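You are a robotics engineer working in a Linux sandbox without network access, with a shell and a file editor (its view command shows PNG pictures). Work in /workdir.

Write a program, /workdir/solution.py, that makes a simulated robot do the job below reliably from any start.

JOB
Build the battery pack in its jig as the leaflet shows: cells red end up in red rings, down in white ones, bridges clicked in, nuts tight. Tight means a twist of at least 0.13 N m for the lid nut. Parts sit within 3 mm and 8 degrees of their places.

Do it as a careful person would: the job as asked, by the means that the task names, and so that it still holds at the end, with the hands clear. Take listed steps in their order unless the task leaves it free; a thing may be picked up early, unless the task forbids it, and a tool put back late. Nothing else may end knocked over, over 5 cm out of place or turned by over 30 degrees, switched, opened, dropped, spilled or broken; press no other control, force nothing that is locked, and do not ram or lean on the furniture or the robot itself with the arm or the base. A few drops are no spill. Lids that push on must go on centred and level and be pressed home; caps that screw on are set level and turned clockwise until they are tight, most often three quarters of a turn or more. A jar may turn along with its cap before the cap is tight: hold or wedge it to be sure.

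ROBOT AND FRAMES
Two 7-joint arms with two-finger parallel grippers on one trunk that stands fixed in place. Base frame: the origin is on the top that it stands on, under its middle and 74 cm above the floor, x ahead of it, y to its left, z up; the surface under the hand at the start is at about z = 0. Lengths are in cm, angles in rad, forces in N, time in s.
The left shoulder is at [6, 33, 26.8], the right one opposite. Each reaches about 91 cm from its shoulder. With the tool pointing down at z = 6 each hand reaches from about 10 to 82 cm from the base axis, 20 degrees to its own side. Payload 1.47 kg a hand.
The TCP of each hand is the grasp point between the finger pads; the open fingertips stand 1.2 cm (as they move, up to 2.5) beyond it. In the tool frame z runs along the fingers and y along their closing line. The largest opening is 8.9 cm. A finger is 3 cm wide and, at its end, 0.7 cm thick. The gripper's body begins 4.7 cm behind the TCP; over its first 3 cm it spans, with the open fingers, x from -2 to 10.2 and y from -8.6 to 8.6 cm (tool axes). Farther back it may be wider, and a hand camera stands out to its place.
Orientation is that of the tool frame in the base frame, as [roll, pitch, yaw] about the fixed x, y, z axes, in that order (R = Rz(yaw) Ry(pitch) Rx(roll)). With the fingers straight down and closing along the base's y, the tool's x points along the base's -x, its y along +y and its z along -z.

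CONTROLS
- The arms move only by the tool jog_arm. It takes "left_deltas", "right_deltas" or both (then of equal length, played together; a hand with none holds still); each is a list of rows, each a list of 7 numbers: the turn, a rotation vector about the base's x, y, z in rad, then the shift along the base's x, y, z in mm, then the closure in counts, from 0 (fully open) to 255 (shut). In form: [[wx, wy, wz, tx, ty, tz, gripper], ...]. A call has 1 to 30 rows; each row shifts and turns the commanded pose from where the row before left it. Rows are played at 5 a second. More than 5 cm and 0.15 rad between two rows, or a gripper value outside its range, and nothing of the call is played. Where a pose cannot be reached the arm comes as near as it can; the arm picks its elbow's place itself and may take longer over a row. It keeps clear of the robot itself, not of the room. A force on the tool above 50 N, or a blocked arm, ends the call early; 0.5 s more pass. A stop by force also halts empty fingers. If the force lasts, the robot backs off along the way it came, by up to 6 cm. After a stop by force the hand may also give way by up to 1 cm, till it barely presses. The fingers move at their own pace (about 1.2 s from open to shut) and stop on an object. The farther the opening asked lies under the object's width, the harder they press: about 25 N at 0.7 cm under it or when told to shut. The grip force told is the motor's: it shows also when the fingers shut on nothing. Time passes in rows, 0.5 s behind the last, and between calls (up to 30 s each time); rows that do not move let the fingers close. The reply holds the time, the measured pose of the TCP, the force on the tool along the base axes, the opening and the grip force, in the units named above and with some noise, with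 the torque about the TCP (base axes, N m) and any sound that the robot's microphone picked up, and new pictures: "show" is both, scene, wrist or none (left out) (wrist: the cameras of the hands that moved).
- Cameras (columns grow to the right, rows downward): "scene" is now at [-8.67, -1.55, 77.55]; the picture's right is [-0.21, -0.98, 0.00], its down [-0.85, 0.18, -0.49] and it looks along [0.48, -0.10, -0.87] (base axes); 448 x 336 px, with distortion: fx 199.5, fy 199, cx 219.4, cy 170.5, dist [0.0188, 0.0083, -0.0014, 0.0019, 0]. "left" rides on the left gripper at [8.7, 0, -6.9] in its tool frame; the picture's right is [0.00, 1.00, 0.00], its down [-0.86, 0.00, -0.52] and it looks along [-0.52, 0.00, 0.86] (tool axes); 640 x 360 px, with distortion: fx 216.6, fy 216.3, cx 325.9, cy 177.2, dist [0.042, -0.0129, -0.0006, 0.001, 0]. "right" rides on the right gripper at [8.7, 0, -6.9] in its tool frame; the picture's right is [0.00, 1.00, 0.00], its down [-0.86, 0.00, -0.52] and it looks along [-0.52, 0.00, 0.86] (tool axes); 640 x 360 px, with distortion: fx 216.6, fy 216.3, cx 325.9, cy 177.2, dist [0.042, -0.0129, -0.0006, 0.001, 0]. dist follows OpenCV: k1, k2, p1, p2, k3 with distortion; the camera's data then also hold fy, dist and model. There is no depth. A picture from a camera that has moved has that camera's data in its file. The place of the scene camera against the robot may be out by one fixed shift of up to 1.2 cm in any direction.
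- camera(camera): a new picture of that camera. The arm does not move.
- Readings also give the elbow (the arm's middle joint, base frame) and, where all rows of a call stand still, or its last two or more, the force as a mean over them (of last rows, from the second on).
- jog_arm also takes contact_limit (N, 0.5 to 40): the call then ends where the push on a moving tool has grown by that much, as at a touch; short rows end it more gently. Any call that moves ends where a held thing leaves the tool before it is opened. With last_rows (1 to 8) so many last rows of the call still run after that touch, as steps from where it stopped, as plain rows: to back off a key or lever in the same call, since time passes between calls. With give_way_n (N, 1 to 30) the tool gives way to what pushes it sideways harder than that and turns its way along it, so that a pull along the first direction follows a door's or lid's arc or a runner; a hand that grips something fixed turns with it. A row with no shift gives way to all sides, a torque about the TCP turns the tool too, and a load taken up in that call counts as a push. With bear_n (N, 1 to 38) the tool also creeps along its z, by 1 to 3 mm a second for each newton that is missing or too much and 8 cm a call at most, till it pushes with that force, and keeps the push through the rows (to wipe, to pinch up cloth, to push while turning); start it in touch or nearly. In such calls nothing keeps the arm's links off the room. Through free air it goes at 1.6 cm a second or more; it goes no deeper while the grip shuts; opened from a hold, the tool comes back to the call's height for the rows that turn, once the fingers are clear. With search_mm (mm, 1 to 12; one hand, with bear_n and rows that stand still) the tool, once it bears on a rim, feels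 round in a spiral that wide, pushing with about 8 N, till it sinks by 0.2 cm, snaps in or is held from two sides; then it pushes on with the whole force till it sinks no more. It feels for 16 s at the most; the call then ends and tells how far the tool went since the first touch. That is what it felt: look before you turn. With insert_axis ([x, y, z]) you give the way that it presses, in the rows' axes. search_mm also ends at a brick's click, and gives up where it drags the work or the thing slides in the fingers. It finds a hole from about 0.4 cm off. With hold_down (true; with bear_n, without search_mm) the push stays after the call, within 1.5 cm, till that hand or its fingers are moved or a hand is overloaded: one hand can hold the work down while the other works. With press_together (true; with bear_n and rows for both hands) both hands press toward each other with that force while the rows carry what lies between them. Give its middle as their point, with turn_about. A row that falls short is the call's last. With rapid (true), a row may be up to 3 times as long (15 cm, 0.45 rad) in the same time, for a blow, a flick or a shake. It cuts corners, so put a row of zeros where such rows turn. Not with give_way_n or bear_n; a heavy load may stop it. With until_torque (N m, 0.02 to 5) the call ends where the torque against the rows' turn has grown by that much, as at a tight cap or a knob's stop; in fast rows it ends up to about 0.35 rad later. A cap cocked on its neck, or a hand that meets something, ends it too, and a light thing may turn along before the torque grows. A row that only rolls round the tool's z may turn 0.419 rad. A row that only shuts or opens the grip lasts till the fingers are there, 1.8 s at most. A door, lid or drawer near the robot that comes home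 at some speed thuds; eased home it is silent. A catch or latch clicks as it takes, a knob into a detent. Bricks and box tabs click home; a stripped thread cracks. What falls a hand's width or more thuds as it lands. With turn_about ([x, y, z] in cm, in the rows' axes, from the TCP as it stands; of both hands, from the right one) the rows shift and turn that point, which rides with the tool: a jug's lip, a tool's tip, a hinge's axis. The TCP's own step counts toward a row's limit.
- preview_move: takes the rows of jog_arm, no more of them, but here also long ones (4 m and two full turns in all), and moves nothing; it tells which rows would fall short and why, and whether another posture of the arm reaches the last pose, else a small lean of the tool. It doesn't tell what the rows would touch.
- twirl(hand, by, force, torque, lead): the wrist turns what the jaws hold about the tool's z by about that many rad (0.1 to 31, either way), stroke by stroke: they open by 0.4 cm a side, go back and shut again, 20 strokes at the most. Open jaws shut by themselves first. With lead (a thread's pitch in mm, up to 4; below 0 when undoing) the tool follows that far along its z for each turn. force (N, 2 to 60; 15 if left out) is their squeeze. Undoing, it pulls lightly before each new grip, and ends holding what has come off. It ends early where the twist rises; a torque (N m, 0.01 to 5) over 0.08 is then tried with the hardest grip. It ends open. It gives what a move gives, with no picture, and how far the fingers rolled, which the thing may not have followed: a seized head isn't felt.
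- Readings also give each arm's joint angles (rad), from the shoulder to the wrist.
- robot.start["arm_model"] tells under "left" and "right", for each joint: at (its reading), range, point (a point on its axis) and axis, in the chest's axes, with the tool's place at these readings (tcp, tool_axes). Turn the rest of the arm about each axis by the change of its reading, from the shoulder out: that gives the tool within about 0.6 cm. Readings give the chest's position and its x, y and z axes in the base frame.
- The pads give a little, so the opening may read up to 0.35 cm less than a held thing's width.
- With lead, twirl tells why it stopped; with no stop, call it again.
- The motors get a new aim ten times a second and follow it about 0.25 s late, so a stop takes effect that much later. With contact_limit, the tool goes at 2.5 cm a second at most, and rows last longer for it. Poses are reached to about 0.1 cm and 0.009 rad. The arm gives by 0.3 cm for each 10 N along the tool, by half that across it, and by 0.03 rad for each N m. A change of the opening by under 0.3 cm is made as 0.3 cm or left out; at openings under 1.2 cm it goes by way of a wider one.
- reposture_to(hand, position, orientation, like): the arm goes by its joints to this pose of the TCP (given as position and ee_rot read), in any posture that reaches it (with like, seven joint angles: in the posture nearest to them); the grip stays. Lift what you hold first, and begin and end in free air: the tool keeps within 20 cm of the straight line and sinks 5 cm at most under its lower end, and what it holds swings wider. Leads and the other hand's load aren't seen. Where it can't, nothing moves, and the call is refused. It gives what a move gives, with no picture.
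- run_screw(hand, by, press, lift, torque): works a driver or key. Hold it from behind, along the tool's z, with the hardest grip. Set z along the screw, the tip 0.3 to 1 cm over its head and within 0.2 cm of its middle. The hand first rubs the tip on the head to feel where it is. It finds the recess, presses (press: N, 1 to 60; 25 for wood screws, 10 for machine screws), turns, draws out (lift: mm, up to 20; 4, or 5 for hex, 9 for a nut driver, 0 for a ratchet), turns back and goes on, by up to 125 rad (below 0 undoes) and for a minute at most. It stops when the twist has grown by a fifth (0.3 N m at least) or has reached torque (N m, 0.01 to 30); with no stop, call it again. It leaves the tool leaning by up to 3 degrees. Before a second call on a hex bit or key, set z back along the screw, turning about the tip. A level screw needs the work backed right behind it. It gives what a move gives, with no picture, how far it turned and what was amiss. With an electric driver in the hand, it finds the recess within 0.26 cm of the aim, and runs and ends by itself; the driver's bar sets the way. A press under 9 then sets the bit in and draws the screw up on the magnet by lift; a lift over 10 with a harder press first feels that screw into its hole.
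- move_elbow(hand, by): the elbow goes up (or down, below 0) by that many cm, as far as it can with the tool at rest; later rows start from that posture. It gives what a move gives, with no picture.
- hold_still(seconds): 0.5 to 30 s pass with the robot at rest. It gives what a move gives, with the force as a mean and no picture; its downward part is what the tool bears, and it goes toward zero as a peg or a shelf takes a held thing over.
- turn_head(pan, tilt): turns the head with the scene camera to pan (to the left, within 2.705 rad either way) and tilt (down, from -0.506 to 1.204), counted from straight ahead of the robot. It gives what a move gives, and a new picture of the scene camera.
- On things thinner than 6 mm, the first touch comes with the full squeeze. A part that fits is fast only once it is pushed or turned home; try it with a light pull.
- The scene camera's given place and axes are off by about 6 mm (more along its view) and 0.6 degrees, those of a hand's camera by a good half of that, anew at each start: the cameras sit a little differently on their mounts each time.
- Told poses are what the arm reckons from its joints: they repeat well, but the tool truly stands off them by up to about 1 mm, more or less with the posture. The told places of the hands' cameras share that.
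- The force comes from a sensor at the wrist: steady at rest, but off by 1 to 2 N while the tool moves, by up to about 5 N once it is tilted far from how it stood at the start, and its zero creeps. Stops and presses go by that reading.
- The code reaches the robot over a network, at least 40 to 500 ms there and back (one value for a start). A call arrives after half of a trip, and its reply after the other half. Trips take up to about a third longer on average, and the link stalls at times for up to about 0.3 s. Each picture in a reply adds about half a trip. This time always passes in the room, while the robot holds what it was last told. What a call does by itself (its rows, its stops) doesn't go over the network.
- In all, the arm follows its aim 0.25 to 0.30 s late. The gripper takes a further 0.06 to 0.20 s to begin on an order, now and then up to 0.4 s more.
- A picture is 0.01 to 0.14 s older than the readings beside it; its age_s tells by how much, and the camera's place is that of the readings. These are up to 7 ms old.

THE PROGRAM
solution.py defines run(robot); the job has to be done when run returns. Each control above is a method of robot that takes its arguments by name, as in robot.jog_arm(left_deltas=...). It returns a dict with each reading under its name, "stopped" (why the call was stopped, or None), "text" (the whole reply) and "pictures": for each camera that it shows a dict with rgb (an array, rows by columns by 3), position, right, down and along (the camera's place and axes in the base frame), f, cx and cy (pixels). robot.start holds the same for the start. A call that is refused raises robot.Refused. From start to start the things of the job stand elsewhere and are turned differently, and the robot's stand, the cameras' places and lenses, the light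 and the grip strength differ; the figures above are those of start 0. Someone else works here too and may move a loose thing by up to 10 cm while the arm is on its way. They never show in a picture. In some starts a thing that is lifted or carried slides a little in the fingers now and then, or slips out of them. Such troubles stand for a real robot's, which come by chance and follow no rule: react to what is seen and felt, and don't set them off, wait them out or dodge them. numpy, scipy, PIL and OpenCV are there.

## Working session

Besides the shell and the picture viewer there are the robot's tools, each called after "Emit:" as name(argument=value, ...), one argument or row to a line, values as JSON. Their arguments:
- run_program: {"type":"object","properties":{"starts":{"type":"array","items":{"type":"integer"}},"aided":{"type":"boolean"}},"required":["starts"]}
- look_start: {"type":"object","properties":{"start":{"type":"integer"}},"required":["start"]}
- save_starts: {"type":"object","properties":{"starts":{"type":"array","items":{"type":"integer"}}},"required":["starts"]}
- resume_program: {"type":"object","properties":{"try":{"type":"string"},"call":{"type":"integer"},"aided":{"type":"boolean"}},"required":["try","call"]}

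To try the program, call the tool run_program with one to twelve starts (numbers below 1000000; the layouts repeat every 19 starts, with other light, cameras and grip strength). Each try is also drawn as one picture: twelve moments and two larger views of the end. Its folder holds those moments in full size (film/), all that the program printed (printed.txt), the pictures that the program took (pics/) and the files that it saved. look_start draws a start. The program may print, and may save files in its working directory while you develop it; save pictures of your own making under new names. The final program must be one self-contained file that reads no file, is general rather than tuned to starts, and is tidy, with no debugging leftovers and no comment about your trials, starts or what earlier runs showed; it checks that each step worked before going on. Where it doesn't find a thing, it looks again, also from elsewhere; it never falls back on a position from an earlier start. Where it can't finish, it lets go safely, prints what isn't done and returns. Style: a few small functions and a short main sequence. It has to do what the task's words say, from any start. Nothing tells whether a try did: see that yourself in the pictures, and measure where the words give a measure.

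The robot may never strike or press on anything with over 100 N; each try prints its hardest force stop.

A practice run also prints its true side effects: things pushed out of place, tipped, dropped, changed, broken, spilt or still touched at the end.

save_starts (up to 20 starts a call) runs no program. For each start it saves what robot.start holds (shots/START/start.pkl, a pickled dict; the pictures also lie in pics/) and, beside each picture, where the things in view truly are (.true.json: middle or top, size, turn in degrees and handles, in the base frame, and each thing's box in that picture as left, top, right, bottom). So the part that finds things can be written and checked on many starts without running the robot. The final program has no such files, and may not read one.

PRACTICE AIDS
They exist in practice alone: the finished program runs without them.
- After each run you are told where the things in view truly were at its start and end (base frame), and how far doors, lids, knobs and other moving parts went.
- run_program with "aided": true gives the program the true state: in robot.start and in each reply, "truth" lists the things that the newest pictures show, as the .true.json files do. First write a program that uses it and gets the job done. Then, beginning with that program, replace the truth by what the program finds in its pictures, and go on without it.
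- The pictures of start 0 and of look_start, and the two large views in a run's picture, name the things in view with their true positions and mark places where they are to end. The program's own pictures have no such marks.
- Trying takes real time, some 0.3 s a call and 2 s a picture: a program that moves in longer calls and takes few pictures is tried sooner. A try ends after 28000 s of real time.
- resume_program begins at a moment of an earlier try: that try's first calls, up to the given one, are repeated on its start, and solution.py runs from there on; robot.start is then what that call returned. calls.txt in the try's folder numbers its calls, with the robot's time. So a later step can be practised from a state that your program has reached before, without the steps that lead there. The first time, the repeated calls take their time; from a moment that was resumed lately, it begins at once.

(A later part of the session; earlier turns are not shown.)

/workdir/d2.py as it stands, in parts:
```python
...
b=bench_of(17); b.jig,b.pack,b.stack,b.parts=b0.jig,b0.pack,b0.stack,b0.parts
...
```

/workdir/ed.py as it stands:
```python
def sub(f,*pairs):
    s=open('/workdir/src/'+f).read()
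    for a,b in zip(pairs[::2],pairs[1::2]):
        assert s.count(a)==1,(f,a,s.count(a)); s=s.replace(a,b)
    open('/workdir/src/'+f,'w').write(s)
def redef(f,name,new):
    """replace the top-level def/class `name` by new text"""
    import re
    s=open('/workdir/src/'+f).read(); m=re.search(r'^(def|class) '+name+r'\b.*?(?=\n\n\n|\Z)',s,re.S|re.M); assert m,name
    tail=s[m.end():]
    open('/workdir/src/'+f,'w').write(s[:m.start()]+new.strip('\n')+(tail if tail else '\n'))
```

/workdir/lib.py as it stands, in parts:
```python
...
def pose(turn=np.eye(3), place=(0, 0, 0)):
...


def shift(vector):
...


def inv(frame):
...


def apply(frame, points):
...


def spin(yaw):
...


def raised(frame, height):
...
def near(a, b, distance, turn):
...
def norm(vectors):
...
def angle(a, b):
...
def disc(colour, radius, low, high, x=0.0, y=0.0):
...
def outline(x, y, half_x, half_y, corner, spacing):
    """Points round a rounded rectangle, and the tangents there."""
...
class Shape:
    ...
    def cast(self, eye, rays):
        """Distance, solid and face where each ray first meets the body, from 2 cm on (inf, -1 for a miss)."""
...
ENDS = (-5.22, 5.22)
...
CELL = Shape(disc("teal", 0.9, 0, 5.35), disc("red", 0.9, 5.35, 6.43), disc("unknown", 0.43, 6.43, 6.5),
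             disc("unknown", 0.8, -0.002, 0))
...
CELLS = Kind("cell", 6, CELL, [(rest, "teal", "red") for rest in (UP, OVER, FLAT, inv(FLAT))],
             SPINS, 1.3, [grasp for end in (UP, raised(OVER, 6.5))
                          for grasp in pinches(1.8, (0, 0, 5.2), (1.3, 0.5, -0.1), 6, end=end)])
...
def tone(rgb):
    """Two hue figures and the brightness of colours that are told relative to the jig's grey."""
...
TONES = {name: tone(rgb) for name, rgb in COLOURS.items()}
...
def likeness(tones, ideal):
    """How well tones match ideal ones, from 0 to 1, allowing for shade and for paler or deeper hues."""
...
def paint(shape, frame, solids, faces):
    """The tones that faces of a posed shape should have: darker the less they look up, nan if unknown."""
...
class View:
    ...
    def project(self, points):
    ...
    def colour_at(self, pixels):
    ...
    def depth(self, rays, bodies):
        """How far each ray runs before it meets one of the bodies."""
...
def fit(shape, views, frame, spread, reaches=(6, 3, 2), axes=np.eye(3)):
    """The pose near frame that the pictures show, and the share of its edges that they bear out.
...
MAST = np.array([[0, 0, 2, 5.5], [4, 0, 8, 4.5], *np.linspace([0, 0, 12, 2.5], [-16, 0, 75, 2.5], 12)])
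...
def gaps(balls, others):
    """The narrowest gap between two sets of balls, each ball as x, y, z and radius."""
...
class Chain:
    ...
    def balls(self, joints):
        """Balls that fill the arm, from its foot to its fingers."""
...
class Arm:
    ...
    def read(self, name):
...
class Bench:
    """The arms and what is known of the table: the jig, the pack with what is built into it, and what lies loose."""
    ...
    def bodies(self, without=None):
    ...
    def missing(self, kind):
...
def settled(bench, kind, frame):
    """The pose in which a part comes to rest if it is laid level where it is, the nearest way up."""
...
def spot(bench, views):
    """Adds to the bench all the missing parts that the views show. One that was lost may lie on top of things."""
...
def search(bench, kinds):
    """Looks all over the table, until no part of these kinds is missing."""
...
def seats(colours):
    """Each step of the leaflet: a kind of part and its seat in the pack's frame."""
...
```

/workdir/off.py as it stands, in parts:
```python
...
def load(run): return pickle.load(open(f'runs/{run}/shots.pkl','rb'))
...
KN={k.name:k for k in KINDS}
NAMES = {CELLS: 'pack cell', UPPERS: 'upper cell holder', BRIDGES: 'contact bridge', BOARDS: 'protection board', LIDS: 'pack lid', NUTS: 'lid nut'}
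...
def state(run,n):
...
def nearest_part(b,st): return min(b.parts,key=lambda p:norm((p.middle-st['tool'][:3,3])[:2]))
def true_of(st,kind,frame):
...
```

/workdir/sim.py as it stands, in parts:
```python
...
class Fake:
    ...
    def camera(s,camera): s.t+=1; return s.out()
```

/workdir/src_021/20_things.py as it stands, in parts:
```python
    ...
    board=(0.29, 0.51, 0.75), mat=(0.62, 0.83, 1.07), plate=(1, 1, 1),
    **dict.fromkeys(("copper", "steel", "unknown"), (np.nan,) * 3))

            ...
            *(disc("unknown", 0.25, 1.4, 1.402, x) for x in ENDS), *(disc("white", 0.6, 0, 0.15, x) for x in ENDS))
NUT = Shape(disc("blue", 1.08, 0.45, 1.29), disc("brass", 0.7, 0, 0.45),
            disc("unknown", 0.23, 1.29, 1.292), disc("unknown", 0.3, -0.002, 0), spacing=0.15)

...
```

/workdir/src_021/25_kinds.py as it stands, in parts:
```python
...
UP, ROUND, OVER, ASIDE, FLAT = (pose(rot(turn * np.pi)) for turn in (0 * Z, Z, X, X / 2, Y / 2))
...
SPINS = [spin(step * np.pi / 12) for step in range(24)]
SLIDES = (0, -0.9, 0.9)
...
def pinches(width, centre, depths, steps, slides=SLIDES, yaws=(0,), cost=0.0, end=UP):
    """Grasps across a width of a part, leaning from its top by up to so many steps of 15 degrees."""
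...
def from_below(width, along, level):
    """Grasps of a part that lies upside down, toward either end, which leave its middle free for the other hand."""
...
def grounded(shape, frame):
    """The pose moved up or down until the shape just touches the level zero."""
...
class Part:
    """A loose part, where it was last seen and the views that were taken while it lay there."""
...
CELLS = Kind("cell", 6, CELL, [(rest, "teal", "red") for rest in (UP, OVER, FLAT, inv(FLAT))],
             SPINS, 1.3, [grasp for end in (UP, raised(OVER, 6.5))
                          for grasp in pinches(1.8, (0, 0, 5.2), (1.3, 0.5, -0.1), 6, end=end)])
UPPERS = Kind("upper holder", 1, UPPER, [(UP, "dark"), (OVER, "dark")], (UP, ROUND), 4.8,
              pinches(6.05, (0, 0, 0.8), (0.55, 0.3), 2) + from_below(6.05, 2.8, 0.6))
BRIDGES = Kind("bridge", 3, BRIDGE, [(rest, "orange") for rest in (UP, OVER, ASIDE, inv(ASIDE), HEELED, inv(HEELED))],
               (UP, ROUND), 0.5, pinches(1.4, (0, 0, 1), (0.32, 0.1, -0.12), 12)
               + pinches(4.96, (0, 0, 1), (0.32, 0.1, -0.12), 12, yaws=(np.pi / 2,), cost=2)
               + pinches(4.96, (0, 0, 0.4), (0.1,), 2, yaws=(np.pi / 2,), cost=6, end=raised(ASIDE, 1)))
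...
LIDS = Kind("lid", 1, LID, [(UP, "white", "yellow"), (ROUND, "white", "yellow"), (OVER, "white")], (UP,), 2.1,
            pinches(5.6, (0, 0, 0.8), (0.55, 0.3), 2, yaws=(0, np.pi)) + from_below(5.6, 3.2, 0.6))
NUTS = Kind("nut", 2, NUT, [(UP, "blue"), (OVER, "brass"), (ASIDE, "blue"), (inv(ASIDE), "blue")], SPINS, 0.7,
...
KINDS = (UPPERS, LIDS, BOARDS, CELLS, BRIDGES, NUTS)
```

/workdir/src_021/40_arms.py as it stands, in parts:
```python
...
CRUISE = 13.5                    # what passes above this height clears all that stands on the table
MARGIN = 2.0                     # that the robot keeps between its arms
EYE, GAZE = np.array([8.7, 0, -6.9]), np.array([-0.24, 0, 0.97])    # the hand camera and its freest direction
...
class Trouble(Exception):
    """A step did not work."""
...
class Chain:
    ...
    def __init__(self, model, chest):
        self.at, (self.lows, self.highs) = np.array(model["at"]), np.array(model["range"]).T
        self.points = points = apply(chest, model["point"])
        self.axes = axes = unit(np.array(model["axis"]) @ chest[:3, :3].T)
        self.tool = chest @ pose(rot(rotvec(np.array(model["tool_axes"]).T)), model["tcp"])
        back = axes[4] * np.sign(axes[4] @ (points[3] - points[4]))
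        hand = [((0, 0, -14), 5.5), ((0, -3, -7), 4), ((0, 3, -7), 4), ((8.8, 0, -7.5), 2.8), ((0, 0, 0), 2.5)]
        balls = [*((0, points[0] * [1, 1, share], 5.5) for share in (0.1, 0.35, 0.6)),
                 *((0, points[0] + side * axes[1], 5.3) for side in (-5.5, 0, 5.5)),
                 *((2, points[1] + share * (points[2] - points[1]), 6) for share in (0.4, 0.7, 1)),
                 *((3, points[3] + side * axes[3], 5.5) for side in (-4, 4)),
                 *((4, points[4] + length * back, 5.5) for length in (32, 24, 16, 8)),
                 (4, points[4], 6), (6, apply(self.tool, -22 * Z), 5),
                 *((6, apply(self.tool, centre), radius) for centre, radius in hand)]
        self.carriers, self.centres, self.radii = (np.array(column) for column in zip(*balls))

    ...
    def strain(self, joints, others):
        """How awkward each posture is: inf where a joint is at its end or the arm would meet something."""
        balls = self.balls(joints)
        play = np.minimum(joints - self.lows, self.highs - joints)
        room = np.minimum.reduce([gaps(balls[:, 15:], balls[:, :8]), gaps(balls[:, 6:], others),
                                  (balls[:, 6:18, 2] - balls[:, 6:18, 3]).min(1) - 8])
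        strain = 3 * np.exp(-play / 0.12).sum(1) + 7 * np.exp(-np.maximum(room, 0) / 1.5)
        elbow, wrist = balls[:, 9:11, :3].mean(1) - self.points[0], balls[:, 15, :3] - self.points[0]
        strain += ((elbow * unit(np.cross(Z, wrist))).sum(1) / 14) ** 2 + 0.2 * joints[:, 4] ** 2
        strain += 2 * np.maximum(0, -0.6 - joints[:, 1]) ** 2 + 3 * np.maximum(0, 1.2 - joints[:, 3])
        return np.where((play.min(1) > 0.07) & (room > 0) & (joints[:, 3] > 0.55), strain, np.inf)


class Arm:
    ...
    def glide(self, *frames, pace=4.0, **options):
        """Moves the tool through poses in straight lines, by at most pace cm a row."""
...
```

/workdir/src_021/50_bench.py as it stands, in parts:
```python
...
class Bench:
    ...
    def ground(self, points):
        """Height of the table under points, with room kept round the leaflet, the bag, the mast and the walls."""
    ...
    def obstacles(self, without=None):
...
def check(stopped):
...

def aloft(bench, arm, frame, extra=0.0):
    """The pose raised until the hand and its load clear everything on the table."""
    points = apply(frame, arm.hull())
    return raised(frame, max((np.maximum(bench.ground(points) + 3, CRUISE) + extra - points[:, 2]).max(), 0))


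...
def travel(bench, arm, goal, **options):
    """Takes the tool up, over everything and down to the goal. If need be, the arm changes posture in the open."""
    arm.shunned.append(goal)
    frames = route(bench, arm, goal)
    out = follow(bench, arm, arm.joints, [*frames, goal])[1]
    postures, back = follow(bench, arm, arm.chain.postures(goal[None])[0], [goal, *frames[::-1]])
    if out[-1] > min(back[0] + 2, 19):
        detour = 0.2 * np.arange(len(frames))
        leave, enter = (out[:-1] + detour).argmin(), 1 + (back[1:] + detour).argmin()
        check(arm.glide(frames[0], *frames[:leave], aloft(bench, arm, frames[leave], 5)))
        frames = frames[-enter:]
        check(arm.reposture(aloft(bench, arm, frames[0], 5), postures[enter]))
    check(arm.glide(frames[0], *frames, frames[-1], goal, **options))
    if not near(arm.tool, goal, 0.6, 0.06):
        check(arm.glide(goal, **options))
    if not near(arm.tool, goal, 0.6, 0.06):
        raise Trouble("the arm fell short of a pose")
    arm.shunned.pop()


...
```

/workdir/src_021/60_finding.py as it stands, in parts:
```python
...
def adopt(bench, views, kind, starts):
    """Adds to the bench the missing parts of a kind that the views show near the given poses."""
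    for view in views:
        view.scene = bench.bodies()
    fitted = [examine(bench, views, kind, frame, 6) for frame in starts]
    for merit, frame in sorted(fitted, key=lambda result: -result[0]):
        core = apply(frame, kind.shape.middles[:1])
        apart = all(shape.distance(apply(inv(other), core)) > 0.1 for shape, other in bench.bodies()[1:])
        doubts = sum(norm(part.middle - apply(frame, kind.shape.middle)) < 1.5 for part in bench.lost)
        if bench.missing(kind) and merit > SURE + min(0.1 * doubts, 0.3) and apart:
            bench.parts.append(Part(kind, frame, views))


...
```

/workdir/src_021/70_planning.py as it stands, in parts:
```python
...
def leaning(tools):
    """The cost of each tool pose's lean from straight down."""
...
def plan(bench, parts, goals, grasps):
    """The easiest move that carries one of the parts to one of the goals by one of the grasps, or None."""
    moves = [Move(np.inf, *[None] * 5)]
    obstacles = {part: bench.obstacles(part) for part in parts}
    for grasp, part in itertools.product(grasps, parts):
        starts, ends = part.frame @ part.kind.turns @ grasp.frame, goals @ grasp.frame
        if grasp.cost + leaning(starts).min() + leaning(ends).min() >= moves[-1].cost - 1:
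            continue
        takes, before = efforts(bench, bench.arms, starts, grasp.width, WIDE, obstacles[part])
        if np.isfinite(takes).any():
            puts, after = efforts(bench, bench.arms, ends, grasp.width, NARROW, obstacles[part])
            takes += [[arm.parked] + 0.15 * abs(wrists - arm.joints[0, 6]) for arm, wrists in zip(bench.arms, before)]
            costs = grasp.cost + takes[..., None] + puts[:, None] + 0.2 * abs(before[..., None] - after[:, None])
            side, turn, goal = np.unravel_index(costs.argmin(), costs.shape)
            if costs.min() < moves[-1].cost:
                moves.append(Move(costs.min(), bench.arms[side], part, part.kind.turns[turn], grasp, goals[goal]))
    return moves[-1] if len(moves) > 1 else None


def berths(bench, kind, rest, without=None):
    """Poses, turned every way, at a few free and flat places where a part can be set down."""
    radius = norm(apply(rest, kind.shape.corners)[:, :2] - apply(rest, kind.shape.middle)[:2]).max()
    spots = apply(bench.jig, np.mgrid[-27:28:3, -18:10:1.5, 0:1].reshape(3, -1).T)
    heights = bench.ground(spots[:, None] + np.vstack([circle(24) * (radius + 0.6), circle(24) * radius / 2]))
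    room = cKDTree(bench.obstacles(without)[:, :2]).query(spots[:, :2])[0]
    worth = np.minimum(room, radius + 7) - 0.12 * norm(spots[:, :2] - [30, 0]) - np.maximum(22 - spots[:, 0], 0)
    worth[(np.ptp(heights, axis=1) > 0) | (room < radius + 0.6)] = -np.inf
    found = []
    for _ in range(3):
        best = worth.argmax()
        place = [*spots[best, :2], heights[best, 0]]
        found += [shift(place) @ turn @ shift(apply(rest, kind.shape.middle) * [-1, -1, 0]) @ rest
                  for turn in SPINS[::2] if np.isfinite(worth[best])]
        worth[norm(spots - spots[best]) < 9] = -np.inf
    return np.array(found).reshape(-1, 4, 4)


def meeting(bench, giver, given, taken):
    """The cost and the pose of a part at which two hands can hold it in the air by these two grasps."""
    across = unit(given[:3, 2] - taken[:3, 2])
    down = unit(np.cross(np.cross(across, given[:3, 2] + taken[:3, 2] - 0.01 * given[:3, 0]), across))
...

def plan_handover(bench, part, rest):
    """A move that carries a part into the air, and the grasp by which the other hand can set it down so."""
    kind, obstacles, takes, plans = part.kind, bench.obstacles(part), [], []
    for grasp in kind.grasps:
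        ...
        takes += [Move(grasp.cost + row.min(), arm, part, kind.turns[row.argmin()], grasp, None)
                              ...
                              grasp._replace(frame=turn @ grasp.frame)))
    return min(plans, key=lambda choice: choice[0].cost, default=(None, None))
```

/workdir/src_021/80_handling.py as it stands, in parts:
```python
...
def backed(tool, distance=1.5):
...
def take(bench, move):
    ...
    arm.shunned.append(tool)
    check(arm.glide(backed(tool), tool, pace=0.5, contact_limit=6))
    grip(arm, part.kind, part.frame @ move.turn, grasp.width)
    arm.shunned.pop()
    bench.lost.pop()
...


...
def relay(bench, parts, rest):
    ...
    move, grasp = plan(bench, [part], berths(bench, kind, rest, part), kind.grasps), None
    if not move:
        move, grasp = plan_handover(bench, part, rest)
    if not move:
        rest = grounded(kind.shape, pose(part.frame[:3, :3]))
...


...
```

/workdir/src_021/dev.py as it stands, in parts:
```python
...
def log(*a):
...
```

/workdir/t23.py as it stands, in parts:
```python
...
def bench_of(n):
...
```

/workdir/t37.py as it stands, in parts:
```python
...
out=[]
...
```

```bash
cd /workdir && cat > /tmp/a.py <<'E'
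import sys; sys.path.insert(0,'/workdir')
from t23 import *
import glob
R=Fake(3); b=Bench(R); print(b.arms[0].chain.lows,b.arms[0].chain.highs)
rows=[]
for f in glob.glob('runs/0[12]*/replies.txt'):
    for t in open(f).read().split('\n#'):
        h=t.split('\n')[0].split()
        if len(h)<3 or h[1] not in ('left','right'): continue
        m=re.search(r'\n'+h[1]+r'_joint angles: (\[.*?\])',t) 
        if not m: continue
        rows.append((f.split('/')[1],h[0],h[1],eval(m[1]),"robot's body" in t))
for side,arm in zip(('left','right'),b.arms):
    S=[r for r in rows if r[2]==side]; q=np.array([r[3] for r in S]); B=arm.chain.balls(q); col=gaps(B[:,15:],B[:,:3]); own=gaps(B[:,15:],B[:,3:8]); stop=np.array([r[4] for r in S])
    print(side,len(S),'stops: q4',q[stop,3],'col',col[stop],[r[:2] for r in S if r[4] and '117' not in r[0]])
    ok=np.array([not r[4] and '117' not in r[0] for r in S]); print(' ok: q4 top',np.sort(q[ok,3])[-12:],'col low',np.sort(col[ok])[:12],'own',np.sort(own[ok])[:6])
E
OMP_NUM_THREADS=1 python3 /tmp/a.py
```

```text
[-3.05 -2.02 -3.05 -0.05 -3.05 -1.66 -3.05] [3.05 2.06 3.05 3.16 3.05 3.11 3.05]
left 11236 stops: q4 [3.05 3.05 3.05 3.05 3.05 3.05 3.05 3.05 3.06 3.05 3.05 3.05 3.05] col [3.22 3.09 3.12 3.1  3.1  3.06 3.1  3.07 3.03 3.06 3.09 3.09 3.21] []
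 ok: q4 top [3.07 3.07 3.07 3.08 3.08 3.08 3.09 3.09 3.09 3.1  3.1  3.1 ] col low [3.55 3.67 3.94 3.97 3.97 3.98 4.14 4.21 4.32 4.34 7.63 7.65] own [1.69 1.74 1.92 1.92 2.14 2.19]
right 6723 stops: q4 [2.66 2.96 2.96 2.96 2.96 2.96 2.96 2.96 2.95] col [15.33  4.89  3.23  3.3   3.22  3.28  3.2   3.22  3.3 ] [('015_start69', '288'), ('015_start69', '320'), ('015_start60', '260'), ('015_start60', '262'), ('015_start60', '264'), ('015_start60', '266'), ('015_start60', '268'), ('015_start60', '270'), ('015_start60', '272')]
 ok: q4 top [3.07 3.07 3.07 3.08 3.08 3.08 3.08 3.09 3.09 3.13 3.15 3.15] col low [3.32 3.32 3.32 3.67 3.78 3.78 3.79 3.82 3.87 3.88 4.27 4.36] own [1.32 1.37 1.87 2.84 2.84 3.14]
```

```bash
cd /workdir && cat >> /tmp/a.py <<'E'
print('other column')
for side,arm in zip(('left','right'),b.arms):
    S=[r for r in rows if r[2]==side]; q=np.array([r[3] for r in S]); B=arm.chain.balls(q); C=arm.other.chain.balls(arm.other.rest)[0]
    col=gaps(B[:,6:],C[:3]); i=np.argsort(col)[:14]; print(side,[(S[k][0][4:],S[k][1],round(col[k],1),S[k][4]) for k in i])
    m=gaps(B[:,6:],MAST); i=np.argsort(m)[:8]; print(' mast',[(S[k][0][4:],S[k][1],round(m[k],1),S[k][4]) for k in i])
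E
OMP_NUM_THREADS=1 python3 /tmp/a.py | tail -5 | sed 's/np.float64//g'; cat d2.py; grep "^#288 \|^#320 " -A2 runs/015_start69/replies.txt | cut -c1-200
```

```text
other column
left [('start1020', '235', (3.4), False), ('start1020', '234', (3.4), False), ('start1039', '196', (3.5), False), ('start1039', '195', (3.5), False), ('start1020', '232', (3.6), False), ('start1020', '233', (3.7), False), ('start1020', '236', (3.7), False), ('start1039', '193', (3.7), False), ('start1020', '231', (3.7), False), ('start1039', '197', (3.7), False), ('start1020', '230', (3.7), False), ('start1039', '194', (3.9), False), ('start69', '117', (4.0), False), ('start69', '116', (4.0), False)]
 mast [('start69', '164', (0.1), False), ('start69', '163', (0.1), False), ('start99', '193', (0.1), False), ('start99', '194', (0.2), False), ('start118', '146', (0.3), False), ('start118', '147', (0.3), False), ('start80', '159', (0.4), False), ('start80', '158', (0.4), False)]
right [('start1018', '76', (6.5), False), ('start125', '90', (6.5), False), ('start125', '91', (6.5), False), ('start1018', '77', (6.6), False), ('start1018', '74', (6.7), False), ('start85', '73', (6.7), False), ('start125', '88', (6.8), False), ('start1018', '75', (6.8), False), ('start125', '89', (6.8), False), ('start66', '69', (6.9), False), ('start85', '71', (7.0), False), ('start85', '72', (7.0), False), ('start66', '68', (7.0), False), ('start1018', '73', (7.0), False)]
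 mast [('start69', '288', (-2.0), True), ('start69', '289', (-1.9), False), ('start1019', '263', (0.2), False), ('start1019', '264', (0.3), False), ('start1017', '182', (0.5), False), ('start1017', '183', (0.5), False), ('start1017', '184', (0.6), False), ('start80', '111', (0.7), False)]
from t23 import *
import off
st,b0,v=off.state('020_start112',133)
b=bench_of(17); b.jig,b.pack,b.stack,b.parts=b0.jig,b0.pack,b0.stack,b0.parts
p=b.loose(BRIDGES)[0]; p.frame=grounded(BRIDGE,shift([19.13,-30.18,0])@spin(np.radians(112.7))@OVER)
print(p.middle, b.jig[:3,3], [(q.kind.name,q.middle) for q in b.parts])
obs=b.obstacles(p)
for g in BRIDGES.grasps:
    T=p.frame@BRIDGES.turns@g.frame
    if not np.isfinite(leaning(T)).any(): continue
    cr=[crowding(b,t,g.width,WIDE,obs) for t in T]
    if np.isfinite(cr).any(): print(round(g.cost,1),g.width,[lean(t) for t in T],np.round(cr,1),efforts(b,b.arms,T,g.width,WIDE,obs)[0].round(1).tolist())
t=time.time(); m,g=plan_handover(b,p,BRIDGES.rests[0]); print(m and desc(m),time.time()-t)
for g in BRIDGES.grasps:
  for T in p.frame@BRIDGES.turns@g.frame:
    if lean(T)>60 or np.isinf(crowding(b,T,g.width,WIDE,obs)): continue
    for arm in b.arms:
      for TT in (T,aloft(b,arm,T)):
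        J,ok=arm.chain.postures(TT[None]); B=arm.chain.balls(J); o=b.surroundings(arm,arm.other.rest)
        play=np.minimum(J-arm.chain.lows,arm.chain.highs-J)
        ap=norm(B[0,6:,None,:3]-o[None,:,:3])-B[0,6:,None,3]-o[None,:,3]; i,j=np.unravel_index(ap.argmin(),ap.shape)
        print(arm.side,round(g.cost,1),g.width,lean(T),round(np.degrees(heading(T[:3,0]))),ok,'own',gaps(B[:,15:],B[:,:8]).round(1),'oth',ap.min().round(1),i+6,j-15,'low',(B[:,6:18,2]-B[:,6:18,3]).min().round(1),'play',play.min().round(2),play.argmin())
#288 right jog_arm {'right_deltas': 29, 'show': 'wrist'} clock: 1174.2
left_position: [26.42, 64.74, 40.03]
left_ee_rot: [3.141, 0.005, 0.525]
--
#320 right jog_arm {'right_deltas': 27, 'show': 'wrist'} clock: 1305.4
left_position: [26.43, 64.75, 40.03]
left_ee_rot: [-3.141, 0.005, 0.525]
```

```bash
cd /workdir && cat > /tmp/e.py <<'E'
from ed import *
sub('40_arms.py',"(0, points[0] * [1, 1, share], 5.5)","(0, points[0] * [1, 1, share], 8.6 - MARGIN)",
 "        room = np.minimum.reduce([gaps(balls[:, 15:], balls[:, :8]), gaps(balls[:, 6:], others),\n                                  (balls[:, 6:18, 2] - balls[:, 6:18, 3]).min(1) - 8])",
 "        room = np.minimum.reduce([gaps(balls[:, 15:], balls[:, :3]) - MARGIN, gaps(balls[:, 15:], balls[:, 3:8]),\n                                  gaps(balls[:, 6:], others), (balls[:, 6:18, 2] - balls[:, 6:18, 3]).min(1) - 8])",
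 "MARGIN = 2.0                     # that the robot keeps between its arms","MARGIN = 2.0                     # that the robot keeps between its arms, and from their feet")
sub('25_kinds.py',"""             SPINS, 1.3, [grasp for end in (UP, raised(OVER, 6.5))
                          for grasp in pinches(1.8, (0, 0, 5.2), (1.3, 0.5, -0.1), 6, end=end)])""",
"""             SPINS, 1.3, [grasp for end in (UP, raised(OVER, 6.5))
                          for grasp in pinches(1.8, (0, 0, 5.2), (1.3, 0.5), 6, end=end)
                          + pinches(1.8, (0, 0, 5.5), (0.2,), 2, cost=3, end=end)])""",
"pinches(6.05, (0, 0, 0.8), (0.55, 0.3), 2) + from_below(6.05, 2.8, 0.6))",
"""pinches(6.05, (0, 0, 0.8), (0.55, 0.3), 2) + from_below(6.05, 2.8, 0.6)
              + pinches(1.54, (ENDS[0], 0, 2), (0.35,), 1, (0,), np.arange(4) * np.pi / 2, cost=6))""",
"pinches(5.6, (0, 0, 0.8), (0.55, 0.3), 2, yaws=(0, np.pi)) + from_below(5.6, 3.2, 0.6))",
"""pinches(5.6, (0, 0, 0.8), (0.55, 0.3), 2, (*SLIDES, -2.5, 2.5), (0, np.pi)) + from_below(5.6, 3.2, 0.6))""")
redef('70_planning.py','berths','''def berths(bench, kind, rest, without=None):
    """Poses at a few free and flat places where a part can be set down, turned every way that there is room for."""
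    rest = shift(apply(rest, kind.shape.middle) * [-1, -1, 0]) @ rest
    half_x, half_y, _ = apply(rest, kind.shape.corners).max(0) + 0.6
    ring = outline(0, 0, half_x, half_y, 0.6, 1.5)[0]
    spots = apply(bench.jig, np.mgrid[-33:34:3, -21:10:1.5, 0:1].reshape(3, -1).T)
    turns = np.array(SPINS[::2])
    feet = spots[:, None, None] + np.vstack([ring, ring / 2]) @ turns[:, :3, :3].swapaxes(1, 2)
    heights = bench.ground(feet)
    rooms = cKDTree(bench.obstacles(without)[:, :2]).query(feet[..., :2], distance_upper_bound=7)[0].min(2)
    fits = (np.ptp(heights, axis=2) == 0) & (heights[..., 0] < 1) & (rooms > 1)
    worth = np.where(fits, np.minimum(rooms, 6), -np.inf).max(1) + 2 * fits.mean(1)
    worth -= 0.12 * norm(spots[:, :2] - [30, 0]) + np.maximum(22 - spots[:, 0], 0)
    found = []
    for _ in range(3):
        best = worth.argmax()
        found += [shift([*spots[best, :2], height]) @ turn @ rest
                  for turn, height in zip(turns[fits[best]], heights[best, fits[best], 0])]
        worth[norm(spots - spots[best]) < 9] = -np.inf
    return np.array(found).reshape(-1, 4, 4)
''')
sub('70_planning.py',"leaning(starts).min() + leaning(ends).min() >=","leaning(starts).min() + leaning(ends).min(initial=np.inf) >=")
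sub('80_handling.py',"""    check(arm.glide(backed(tool), tool, pace=0.5, contact_limit=6))
""","""    check(arm.glide(backed(tool), tool, pace=0.5, contact_limit=6))
    arrive(arm, tool)
""","""    if not move:
        move, grasp = plan_handover(bench, part, rest)
""","""    if not move or move.cost > 11:
        move, grasp = min((move, None), plan_handover(bench, part, rest), key=price)
""")
sub('70_planning.py',"""def plan_handover(""","""def price(choice):
    return choice[0].cost if choice[0] else np.inf


def plan_handover(""","min(plans, key=lambda choice: choice[0].cost, default=(None, None))","min(plans, key=price, default=(None, None))")
sub('50_bench.py',"""    if not near(arm.tool, goal, 0.6, 0.06):
        check(arm.glide(goal, **options))
    if not near(arm.tool, goal, 0.6, 0.06):
        raise Trouble("the arm fell short of a pose")
    arm.shunned.pop()""","""    if not near(arm.tool, goal, 0.5, 0.06):
        check(arm.glide(goal, **options))
    arrive(arm, goal)
    arm.shunned.pop()""","""def aloft(""","""def arrive(arm, goal):
    if not near(arm.tool, goal, 0.5, 0.06):
        raise Trouble("the arm fell short of a pose")


def aloft(""")
E
PYTHONPATH=. python3 /tmp/e.py && ./build.sh && cat > t51.py <<'E'
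"""t51: which places on the mat/plate allow a plan, for a kind and rest; prints a map"""
from t23 import *
def one(a):
    kn,ri,x,y,yaw=a; kind={k.name[:2]:k for k in KINDS}[kn]
    b=B[0]; b.parts=[]; b.arms[1].parked=True
    p=Part(kind,settled(b,kind,shift([x,y,0.8*(b.ground(np.array([x,y,0.]))>0)])@spin(yaw)@kind.rests[ri])); b.parts=[p]; rest=kind.rests[0]; G=berths(b,kind,rest,p)
    m=plan(b,[p],G,kind.grasps)
    if m and m.cost<=11: return 'd'
    h=plan_handover(b,p,rest)[0]
    if h: return 'h' if not m or h.cost<m.cost else 'D'
    if m: return 'D'
    return 'f' if plan(b,[p],berths(b,kind,grounded(kind.shape,pose(p.frame[:3,:3])),p),kind.grasps) else '#'
B=[bench_of(17)]
if __name__=='__main__':
    from multiprocessing import Pool
    kn,ri=sys.argv[1],int(sys.argv[2]); xs=eval(sys.argv[3]); ys=eval(sys.argv[4]); yaws=np.radians(eval(sys.argv[5]))
    jobs=[(kn,ri,x,y,w) for x in xs for y in ys for w in yaws]; r=iter(Pool(2).map(one,jobs,1))
    print('     ',*[f'{y:{len(yaws)}}' for y in ys])
    for x in xs: print(f'{x:5}',*[''.join(next(r) for w in yaws) for y in ys])
E
export OMP_NUM_THREADS=1; time python3 t51.py br 1 "[18.8,19.1,19.4,19.7]" "[-30.6,-30.3,-30,-29.7]" "[110,113,116]"
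```

```text
      -30.6 -30.3 -30 -29.7
 18.8 hhh hhh hhh hhh
 19.1 hhh hhh hhh hhh
 19.4 hh# hh# hh# hh#
 19.7 h## h## h## h##
real	0m39.220s
user	1m13.429s
sys	0m0.648s
```

```bash
cd /workdir && cat > /tmp/e.py <<'E'
from ed import *
sub('25_kinds.py',"+ pinches(4.96, (0, 0, 1), (0.32, 0.1, -0.12), 12, yaws=(np.pi / 2,), cost=2)","+ pinches(4.96, (0, 0, 1), (0.32, 0.1, -0.12), 12, (*SLIDES, -1.25, 1.25), (np.pi / 2,), cost=2)")
E
PYTHONPATH=. python3 /tmp/e.py && ./build.sh; export OMP_NUM_THREADS=1; time python3 t51.py br 1 "[19.1,19.4,19.7]" "[-30.5,-30]" "[110,113,116]"; time python3 t51.py br 0 "[0,4,8,12,16,19]" "[-44,-38,-32,-26,-22,-18,-12,-8]" "[0,45,90,135]"
```

```text
      -30.5 -30
 19.1 hhh hhh
 19.4 hhh hhh
 19.7 hhh hhh
Still running in the background as job /tmp/bash_jobs.1000/30d096e0ccbe (pid 10295).
real	0m24.186s
user	0m43.993s
sys	0m0.326s
```

```bash
cat /tmp/bash_jobs.1000/30d096e0ccbe/stdout /tmp/bash_jobs.1000/30d096e0ccbe/stderr; cd /workdir; python3 - <<'E'
import re
rows=[]
for l in open('truth_all.txt'):
    if l.startswith('=='): cur=int(l.split()[2]); continue
    v=[float(x) for x in re.findall(r'-?\d+\.?\d*',l[17:])]
    if len(v)>3:
        import math
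        r=math.hypot(v[0]-6,abs(v[1])-33)
        if r<21 or v[0]<13: rows.append((cur,l[3:17],v[:3],round(r,1),v[7]))
for r in rows: print(*r)
E
```

```text
      -30.5 -30
 19.1 hhh hhh
 19.4 hhh hhh
 19.7 hhh hhh
       -44  -38  -32  -26  -22  -18  -12   -8
    0 DddD #### #### #### DDdd dddd dddd dddD
    4 DDDD #### #### #### DDDD #d#d dddd dddd
    8 DDDD #### #### #### DDDD dddd dddd dddd
   12 D#d# #### #### #### DddD dddd dddd dddd
   16 ##d# D#D# DDD# dddD dddd dddd dddd dddd
   19 #d## dddd dddd dddd dddd dddd dddd dddd

real	0m24.186s
user	0m43.993s
sys	0m0.326s

real	9m34.611s
user	18m10.342s
sys	0m2.477s
0 contact bridge [24.0, -33.0, 1.5] 18.0 0.0
1 contact bridge [7.5, -14.4, 0.7] 18.7 0.0
2 contact bridge [8.8, -13.7, 0.7] 19.5 0.0
2 contact bridge [19.9, -22.8, 1.5] 17.2 0.0
2 contact bridge [24.4, -37.0, 1.5] 18.8 0.0
2 pack cell      [19.0, 24.9, 0.9] 15.3 90.0
3 contact bridge [21.8, -29.3, 1.5] 16.2 0.0
3 pack cell      [11.5, 19.0, 0.9] 15.0 90.0
4 contact bridge [15.7, -19.3, 1.2] 16.8 13.0
4 pack cell      [21.8, 30.5, 4.1] 16.0 0.0
4 pack cell      [22.3, 22.5, 4.1] 19.4 0.0
6 contact bridge [15.3, -19.1, 0.7] 16.7 0.0
7 contact bridge [21.8, -20.8, 1.2] 20.0 15.0
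7 pack cell      [22.6, 33.2, 4.1] 16.6 0.0
8 contact bridge [17.1, -18.6, 1.5] 18.2 0.0
8 contact bridge [20.1, -42.2, 1.5] 16.8 0.0
8 contact bridge [21.0, -29.7, 1.5] 15.4 0.0
9 contact bridge [1.3, -20.4, 0.7] 13.4 0.0
9 pack cell      [7.5, 18.0, 3.3] 15.1 0.0
10 contact bridge [6.9, -20.1, 0.7] 12.9 0.0
10 contact bridge [17.5, -26.5, 1.3] 13.2 9.0
10 pack cell      [21.1, 23.9, 4.1] 17.6 0.0
11 contact bridge [19.3, -20.1, 0.9] 18.5 6.0
11 pack cell      [12.0, 20.2, 3.3] 14.1 0.0
12 contact bridge [7.2, -7.5, 0.7] 25.5 0.0
12 contact bridge [19.7, -36.9, 1.5] 14.2 0.0
13 contact bridge [19.1, -31.4, 1.5] 13.2 0.0
13 pack cell      [18.4, 17.1, 4.1] 20.2 0.0
15 contact bridge [15.3, -14.9, 0.7] 20.3 0.0
15 contact bridge [23.7, -36.9, 1.5] 18.1 0.0
16 contact bridge [14.7, -13.9, 0.7] 21.0 90.0
16 contact bridge [18.7, -20.3, 1.5] 18.0 0.0
16 pack cell      [20.0, 26.6, 4.1] 15.4 0.0
16 pack cell      [22.3, 22.5, 4.1] 19.4 0.0
17 contact bridge [19.4, -30.2, 0.7] 13.7 180.0
18 contact bridge [14.5, -14.0, 0.7] 20.8 0.0
18 contact bridge [21.8, -23.9, 1.2] 18.2 13.0
18 pack cell      [26.3, 30.3, 4.1] 20.5 0.0
```

```bash
cd /workdir && cat t37.py && cp lib.py oldlib.py && cat > /tmp/e.py <<'E'
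from ed import *
redef('30_vision.py','colouring','''def standing_out(tones, ideal, table):
    """How well tones match ideal ones and differ from those of the table round them, in whose shade they may lie."""
    if len(table) < 10:
        return likeness(tones, ideal)
    table = np.median(table, 0)
    shade = np.clip(table[2] - TONES["mat" if table[1] > 0.12 else "plate"][2], -0.8, 0) * Z
    return np.maximum(likeness(tones, ideal), likeness(tones, ideal + shade)) * (1 - likeness(tones, table) ** 2)


def colouring(shape, views, frame):
    """How well the pictures show each of the shape's main colours at a pose, from 0 to 1. Steel shows by its glint."""
    matches, colours = [np.zeros(0)], [[]]
    for view in views:
        corners = view.project(apply(frame, list(itertools.product(*zip(shape.low, shape.high)))))
        low, high = np.maximum(corners.min(0) - 2, 2), np.minimum(corners.max(0) + 2, view.size - 3)
        if (high - low).min() < 2:
            continue
        step = max(1.0, np.sqrt(np.prod(high - low) / 1500))
        grid = np.mgrid[low[0]:high[0]:step, low[1]:high[1]:step].T
        rays, rgb = view.rays(grid.reshape(-1, 2)), view.colour_at(grid)
        distance, solids, faces = shape.cast(apply(inv(frame), view.camera[:3, 3]), rays @ frame[:3, :3])
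        tones, others = tone(rgb).reshape(-1, 3), view.depth(rays, view.hand + view.scene)
        match = standing_out(tones, paint(shape, frame, solids, faces), tones[np.isinf(np.minimum(distance, others))])
        span = int(0.55 * view.focal[0] / step / norm(view.camera[:3, 3] - frame[:3, 3])) * 2 + 3
        glints = cv2.morphologyEx(rgb.min(2), cv2.MORPH_TOPHAT, np.ones((span, span))).ravel()
        match = np.where(shape.colours[solids] == "steel", 2 * glints, match)
        seen = (others > distance - 0.25) & np.isfinite(match)
        matches.append(np.minimum(match[seen] / 0.3, 1))
        colours.append(shape.colours[solids[seen]])
    matches, colours = np.concatenate(matches), np.concatenate(colours)
    shares = [matches[colours == colour].mean() for colour in set(colours) if np.mean(colours == colour) > 0.06]
    return float(np.prod(shares) ** (1 / len(shares))) if len(matches) > 20 else 0.0
''')
E
PYTHONPATH=. python3 /tmp/e.py && ./build.sh && cat > t52.py <<'E'
"""t52: colouring old vs new: true parts in all recorded views, phantoms, seated views"""
from off import *
import oldlib,glob,re,sys
rng=np.random.default_rng(0); T=collections.defaultdict(list); P=collections.defaultdict(list); S=collections.defaultdict(list); low=[]
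for d in sorted(glob.glob('runs/02[01]_*')):
    run=d[5:]; log=open(d+'/log.txt').read()
    for n in map(int,re.findall(r'#(\d+) refresh (?:True|TROUBLE)',log)):
        st,b,v=state(run,n); p=nearest_part(b,st); t=true_of(st,p.kind,p.frame)
        if t is None or norm(p.middle-t['centre'])>.5 or abs(np.degrees(angle(p.frame[:3,2],Z))-t['tilt'])>10: continue
        b.parts.remove(p); v.scene=b.bodies(); f=fit(p.kind.shape,[v],p.frame,(.3,.3,0,0,0,.1),(5,2))[0]
        c=(oldlib.colouring(p.kind.shape,[v],f),colouring(p.kind.shape,[v],f)); T[p.kind.name].append(c)
        if min(c)<.5: low.append((run,n,p.kind.name,t['tilt'],np.round(c,2)))
        if p.kind is CELLS and t['tilt'] in (0,180):
            g=f@raised(OVER,6.5); P['cell flipped'].append((oldlib.colouring(CELL,[v],g),colouring(CELL,[v],g)))
        for kind in KINDS:
            for _ in range(2):
                s=p.middle+[*rng.uniform(-9,9,2),0]; s[2]=b.ground(s)
                if s[2]<1 and min(norm((np.array(u['centre'])-s)[:2]) for u in st['truth'])>kind.shape.radius+3:
                    g=shift(s)@spin(rng.uniform(0,6))@kind.rests[0]; P[kind.name].append((oldlib.colouring(kind.shape,[v],g),colouring(kind.shape,[v],g)))
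    for n,kn,pos in re.findall(r'#(\d+) SEATED True \S+ \S+ ([a-z ]+) \[(.*?)\]',log):
        try: st,b,v=state(run,int(n))
        except Exception: continue
        kind=KN[kn]; pos=np.array(pos.split(),float); cols=[s[0] for s in st['stack'][4:16:2]]
        seat=min((s for k,s in seats(cols) if k is kind),key=lambda s:norm(apply(b.pack@s,kind.shape.middle)-pos))
        f=fit(kind.shape,[v],b.pack@seat,(.15,.15,.15,.02,.02,.03),(5,3,2))[0]; S[kn].append((oldlib.colouring(kind.shape,[v],f),colouring(kind.shape,[v],f)))
for name,D,q in (('true',T,(0,5,50)),('phantom',P,(50,90,99)),('seated',S,(0,5,50))):
    print(name,q)
    for k,c in D.items(): c=np.array(c); print('  ',k.ljust(13),len(c),'old',np.percentile(c[:,0],q).round(2),'new',np.percentile(c[:,1],q).round(2))
for l in low: print(*l)
E
OMP_NUM_THREADS=1 python3 t52.py
```

```text
"""index of close looks: run, call, kind, true tilt -> looks.pkl"""
from off import *
import glob,re,os
out=[]
for d in sorted(glob.glob('runs/01[589]_*')+glob.glob('runs/0[2-9]*')):
    if not os.path.exists(d+'/log.txt'): continue
    for l in open(d+'/log.txt'):
        m=re.search(r'#(\d+) refresh \w+ .*?\] \[.*?\] ([a-z ]+) \[(.*?)\] t(\d+) y\S+ err \[(.*?)\] t(\d+)',l)
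        if m and os.path.exists(f'{d}/v{m[1]}.pkl'):
            p=np.array(m[3].split(),float)-np.array(m[5].split(),float); out.append((d[5:],int(m[1]),m[2],int(m[4]),int(m[6]),p))
pickle.dump(out,open('looks.pkl','wb'))
c=collections.Counter((o[2],round(o[4]/15)*15) for o in out); print(sorted(c.items()))
print([(o[0],o[1],o[3],o[4]) for o in out if o[2]=='bridge' and o[4]>30])
true (0, 5, 50)
   cell          178 old [0.13 0.78 0.89] new [0.09 0.8  0.9 ]
   upper holder  32 old [0.97 0.97 0.99] new [0.95 0.96 0.99]
   bridge        106 old [0.   0.79 0.95] new [0.   0.88 0.96]
   board         26 old [0.67 0.68 0.83] new [0.65 0.69 0.84]
   lid           20 old [0.81 0.9  0.97] new [0.95 0.95 0.97]
   nut           63 old [0.18 0.26 0.96] new [0.19 0.26 0.98]
phantom (50, 90, 99)
   cell flipped  151 old [0.06 0.54 0.59] new [0.04 0.54 0.6 ]
   upper holder  43 old [0.15 0.47 0.64] new [0.06 0.25 0.36]
   cell          336 old [0.01 0.05 0.14] new [0.   0.03 0.07]
   bridge        401 old [0.02 0.03 0.05] new [0.   0.02 0.04]
   nut           483 old [0.06 0.97 1.  ] new [0.01 0.25 0.78]
   lid           35 old [0.07 0.2  0.8 ] new [0.02 0.1  0.33]
   board         38 old [0.03 0.08 0.52] new [0.   0.04 0.17]
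seated (0, 5, 50)
   cell          142 old [0.63 0.73 0.82] new [0.65 0.75 0.83]
   upper holder  21 old [0.98 0.99 0.99] new [0.98 0.98 0.98]
   bridge        66 old [0.84 0.91 0.96] new [0.84 0.92 0.97]
   board         18 old [0.57 0.58 0.79] new [0.57 0.58 0.78]
   lid           18 old [0.96 0.97 0.98] new [0.82 0.87 0.94]
   nut           35 old [0.89 0.9  0.93] new [0.89 0.9  0.93]
020_start1011 74 cell 171 [0.13 0.09]
020_start104 170 bridge 0 [0. 0.]
020_start104 215 nut 0 [0.46 0.98]
020_start104 237 nut 44 [0.18 0.19]
020_start104 245 nut 44 [0.24 0.31]
021_start1039 370 nut 180 [0.38 0.76]
021_start1039 380 nut 180 [0.39 0.75]
021_start1039 398 nut 90 [0.25 0.24]
021_start1039 406 nut 90 [0.31 0.3 ]
021_start1039 437 nut 90 [0.32 0.31]
021_start1039 467 nut 90 [0.3  0.28]
021_start1039 503 nut 90 [0.26 0.24]
021_start1039 533 nut 90 [0.27 0.25]
```

```bash
cd /workdir && cat > /tmp/e.py <<'E'
from ed import *
sub('20_things.py','''disc("brass", 0.7, 0, 0.45),
            disc("unknown", 0.23, 1.29, 1.292), disc("unknown", 0.3, -0.002, 0), spacing=0.15)''','''disc("copper", 0.7, 0, 0.45), disc("brass", 0.7, -0.002, 0),
            disc("unknown", 0.23, 1.29, 1.292), disc("unknown", 0.3, -0.004, -0.002), spacing=0.15)''')
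E
PYTHONPATH=. python3 /tmp/e.py && sed -i 's/"copper"/"metal"/g' src/20_things.py && ./build.sh && python3 t37.py >/dev/null && cat > t53.py <<'E'
"""t53 glob: spot() on the recorded survey views"""
from off import *
import glob,re,sys,time
def go(d):
    run=d[5:]; ns=sorted(int(re.search(r'v(\d+)\.',f)[1]) for f in glob.glob(d+'/v*.pkl'))
    S=[pickle.load(open(f'{d}/v{n}.pkl','rb')) for n in ns[:60]]; mounts={s['side']:s['mount'] for s in S}
    st,b,_=state(run,ns[7]); b.parts=[]; views=[]; T={}
    for n,s in list(zip(ns,S))[1:7]:
        v=state(run,n)[2]; v.camera=v.told@mounts[s['side']]; views.append(v)
        for t in s['truth'] or []:
            if t['name'] in NAMES.values(): T[t['name'],tuple(np.round(np.array(t['centre'])/2))]=t
    t0=time.time(); spot(b,views); out=[]
    for p in b.parts:
        t=min((t for t in T.values() if t['name']==NAMES[p.kind]),key=lambda t:norm(p.middle-t['centre'])); e=norm(p.middle-t['centre']); tl=np.degrees(angle(p.frame[:3,2],Z))
        if e>.6 or abs(tl-t['tilt'])>20: out.append(f"{p.kind.name} e{e:.1f} t{tl:.0f}/{t['tilt']}")
    print(run,f'{time.time()-t0:.0f}s','missing',[k.name for k in KINDS if b.missing(k)],*out,flush=True)
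if __name__=='__main__':
    from multiprocessing import Pool
    Pool(2).map(go,sorted(sum((glob.glob('runs/'+g) for g in sys.argv[1:]),[])),1)
E
export OMP_NUM_THREADS=1; time python3 t53.py '019_*' '02[01]_*' | awk '{ if ($0 ~ /missing \[\]$/) n++; else print } END {print n, "clean"}'; python3 t45.py 0/2 nut & python3 t45.py 1/2 nut; wait
```

```text
019_start1021 26s missing [] bridge e0.2 t47/0
019_start88 26s missing [] bridge e0.4 t90/0
020_start1007 28s missing [] bridge e0.1 t47/0 bridge e0.2 t47/0
020_start1011 29s missing ['cell']
020_start1014 25s missing [] upper holder e0.7 t0/0 bridge e0.3 t42/15 bridge e0.6 t90/0
020_start1019 19s missing [] bridge e0.6 t47/0
020_start104 19s missing [] nut e0.7 t47/45
020_start112 21s missing ['bridge']
020_start97 22s missing [] bridge e0.2 t47/0
021_start1031 22s missing [] bridge e0.1 t39/0
021_start1032 25s missing [] bridge e0.4 t90/0
021_start125 27s missing [] bridge e0.3 t47/0
24 clean
018_start85:213 nut true 44 old 12 was 0 now t46 m0.74 d0.36 views 16
nut 23 median [0.87  0.    0.12  0.245] 90% [0.931 0.776 0.234 3.01 ]
015_start67:288 nut true 90 old 73 was 6 now t90 m0.56 d2.71 views 3
021_start1039:502 nut true 90 old 6 was 90 now t90 m0.75 d0.41 views 16
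nut 24 median [0.855 0.    0.132 0.293] 90% [0.926 2.259 0.261 2.496]
real	7m33.963s
user	13m51.377s
sys	0m20.236s
```

```bash
cd /workdir && cat > /tmp/e.py <<'E'
from ed import *
sub('60_finding.py',"sorted(fitted, key=lambda result: -result[0]):","sorted(fitted, key=lambda result: -result[0] - 0.1 * (abs(result[1][2, 2]) > 0.9)):",
'"""Adds to the bench the missing parts of a kind that the views show near the given poses."""','"""Adds to the bench the missing parts of a kind that the views show near the given poses; level ones first."""')
E
PYTHONPATH=. python3 /tmp/e.py && ./build.sh; export OMP_NUM_THREADS=1; python3 t53.py 019_start1021 019_start88 020_start1007 020_start1014 020_start1019 020_start97 021_start1031 021_start1032 021_start125 021_start132 020_start111 019_start92;  (python3 t45.py 0/2 bridge cell board lid "upper holder" > /tmp/t45a.txt 2>&1 & python3 t45.py 1/2 bridge cell board lid "upper holder" > /tmp/t45b.txt 2>&1; wait); cat /tmp/t45a.txt /tmp/t45b.txt
```

```text
019_start88 39s missing []
019_start1021 41s missing []
019_start92 38s missing []
020_start1007 44s missing [] bridge e0.1 t47/0
020_start1014 35s missing [] upper holder e0.7 t0/0
020_start1019 36s missing [] bridge e0.6 t47/0
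020_start111 38s missing []
020_start97 32s missing []
021_start1031 33s missing [] bridge e0.1 t39/0
021_start1032 34s missing []
021_start125 32s missing []
021_start132 30s missing []
018_start80:153 bridge true 41 old 25 was 38 now t50 m0.51 d0.31 views 16
019_start1012:132 upper holder true 157 old 11 was 22 now t23 m0.48 d0.97 views 6
019_start1020:41 cell true 14 old 8 was 174 now t0 m0.38 d1.43 views 8
019_start94:144 bridge true 90 old 68 was 105 now t67 m0.69 d0.30 views 16
019_start99:155 bridge true 90 old 74 was 77 now t64 m0.75 d0.19 views 10
020_start1011:96 cell true 171 old 171 was 171 now t180 m0.30 d0.50 views 16
020_start1011:262 bridge true 47 old 0 was 59 now t3 m0.46 d0.26 views 5
020_start1011:281 bridge true 47 old 90 was 0 now t0 m0.71 d0.26 views 15
020_start1019:96 cell true 171 old 180 was 169 now t180 m0.31 d0.34 views 16
020_start1007:30 cell true 180 old 180 was 180 now t180 m0.46 d0.44 views 10
020_start1019:379 board true 5 old 0 was 10 now t0 m0.42 d0.38 views 5
board 11 median [0.757 0.47  0.122 1.977] 90% [0.839 5.    0.334 5.229]
cell 52 median [0.766 0.    0.141 0.725] 90% [0.827 0.205 0.266 1.973]
bridge 75 median [0.778 0.    0.139 1.386] 90% [0.856 6.644 0.256 2.517]
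upper holder 8 median [0.852 0.18  0.124 2.511] 90% [ 0.896 40.656  0.402  3.675]
lid 2 median [0.847 0.    0.105 1.233] 90% [0.852 0.    0.133 2.029]
015_start61:143 bridge true 41 old 17 was 26 now t13 m0.78 d0.35 views 16
015_start61:147 bridge true 41 old 16 was 13 now t13 m0.76 d0.36 views 16
019_start1012:131 upper holder true 157 old 0 was 11 now t0 m0.34 d0.50 views 5
019_start1012:171 upper holder true 158 old 22 was 21 now t0 m0.35 d0.43 views 7
019_start1020:40 cell true 14 old 10 was 8 now t5 m0.48 d0.67 views 7
019_start1020:42 cell true 14 old 174 was 180 now t180 m0.54 d0.98 views 9
019_start1020:264 bridge true 154 old 174 was 163 now t174 m0.73 d0.58 views 10
020_start1011:267 bridge true 47 old 0 was 90 now t8 m0.57 d0.27 views 8
020_start1011:271 bridge true 47 old 0 was 90 now t12 m0.58 d0.25 views 10
020_start1011:275 bridge true 47 old 0 was 90 now t10 m0.58 d0.26 views 12
020_start1011:279 bridge true 47 old 0 was 90 now t1 m0.56 d0.24 views 14
020_start1011:283 bridge true 47 old 0 was 90 now t4 m0.57 d0.23 views 16
020_start1017:97 cell true 154 old 172 was 153 now t163 m0.36 d0.73 views 16
020_start1019:282 bridge true 90 old 90 was 73 now t68 m0.73 d0.30 views 5
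021_start118:142 bridge true 41 old 34 was 48 now t53 m0.78 d0.09 views 16
021_start118:153 bridge true 90 old 48 was 90 now t69 m0.69 d0.35 views 1
018_start85:108 bridge true 0 old 0 was 0 now t0 m0.05 d0.06 views 16
021_start125:153 bridge true 0 old 47 was 2 now t47 m0.84 d0.24 views 16
cell 52 median [0.758 0.    0.157 1.322] 90% [0.91  0.    0.258 2.163]
bridge 69 median [0.764 0.    0.147 1.49 ] 90% [ 0.863 27.822  0.302  2.833]
board 14 median [0.69  0.011 0.1   2.29 ] 90% [0.813 2.715 0.197 2.737]
upper holder 10 median [0.855 0.    0.179 0.247] 90% [  0.901 157.1     0.44    4.603]
lid 2 median [0.867 0.    0.047 0.18 ] 90% [0.876 0.    0.051 0.194]
```

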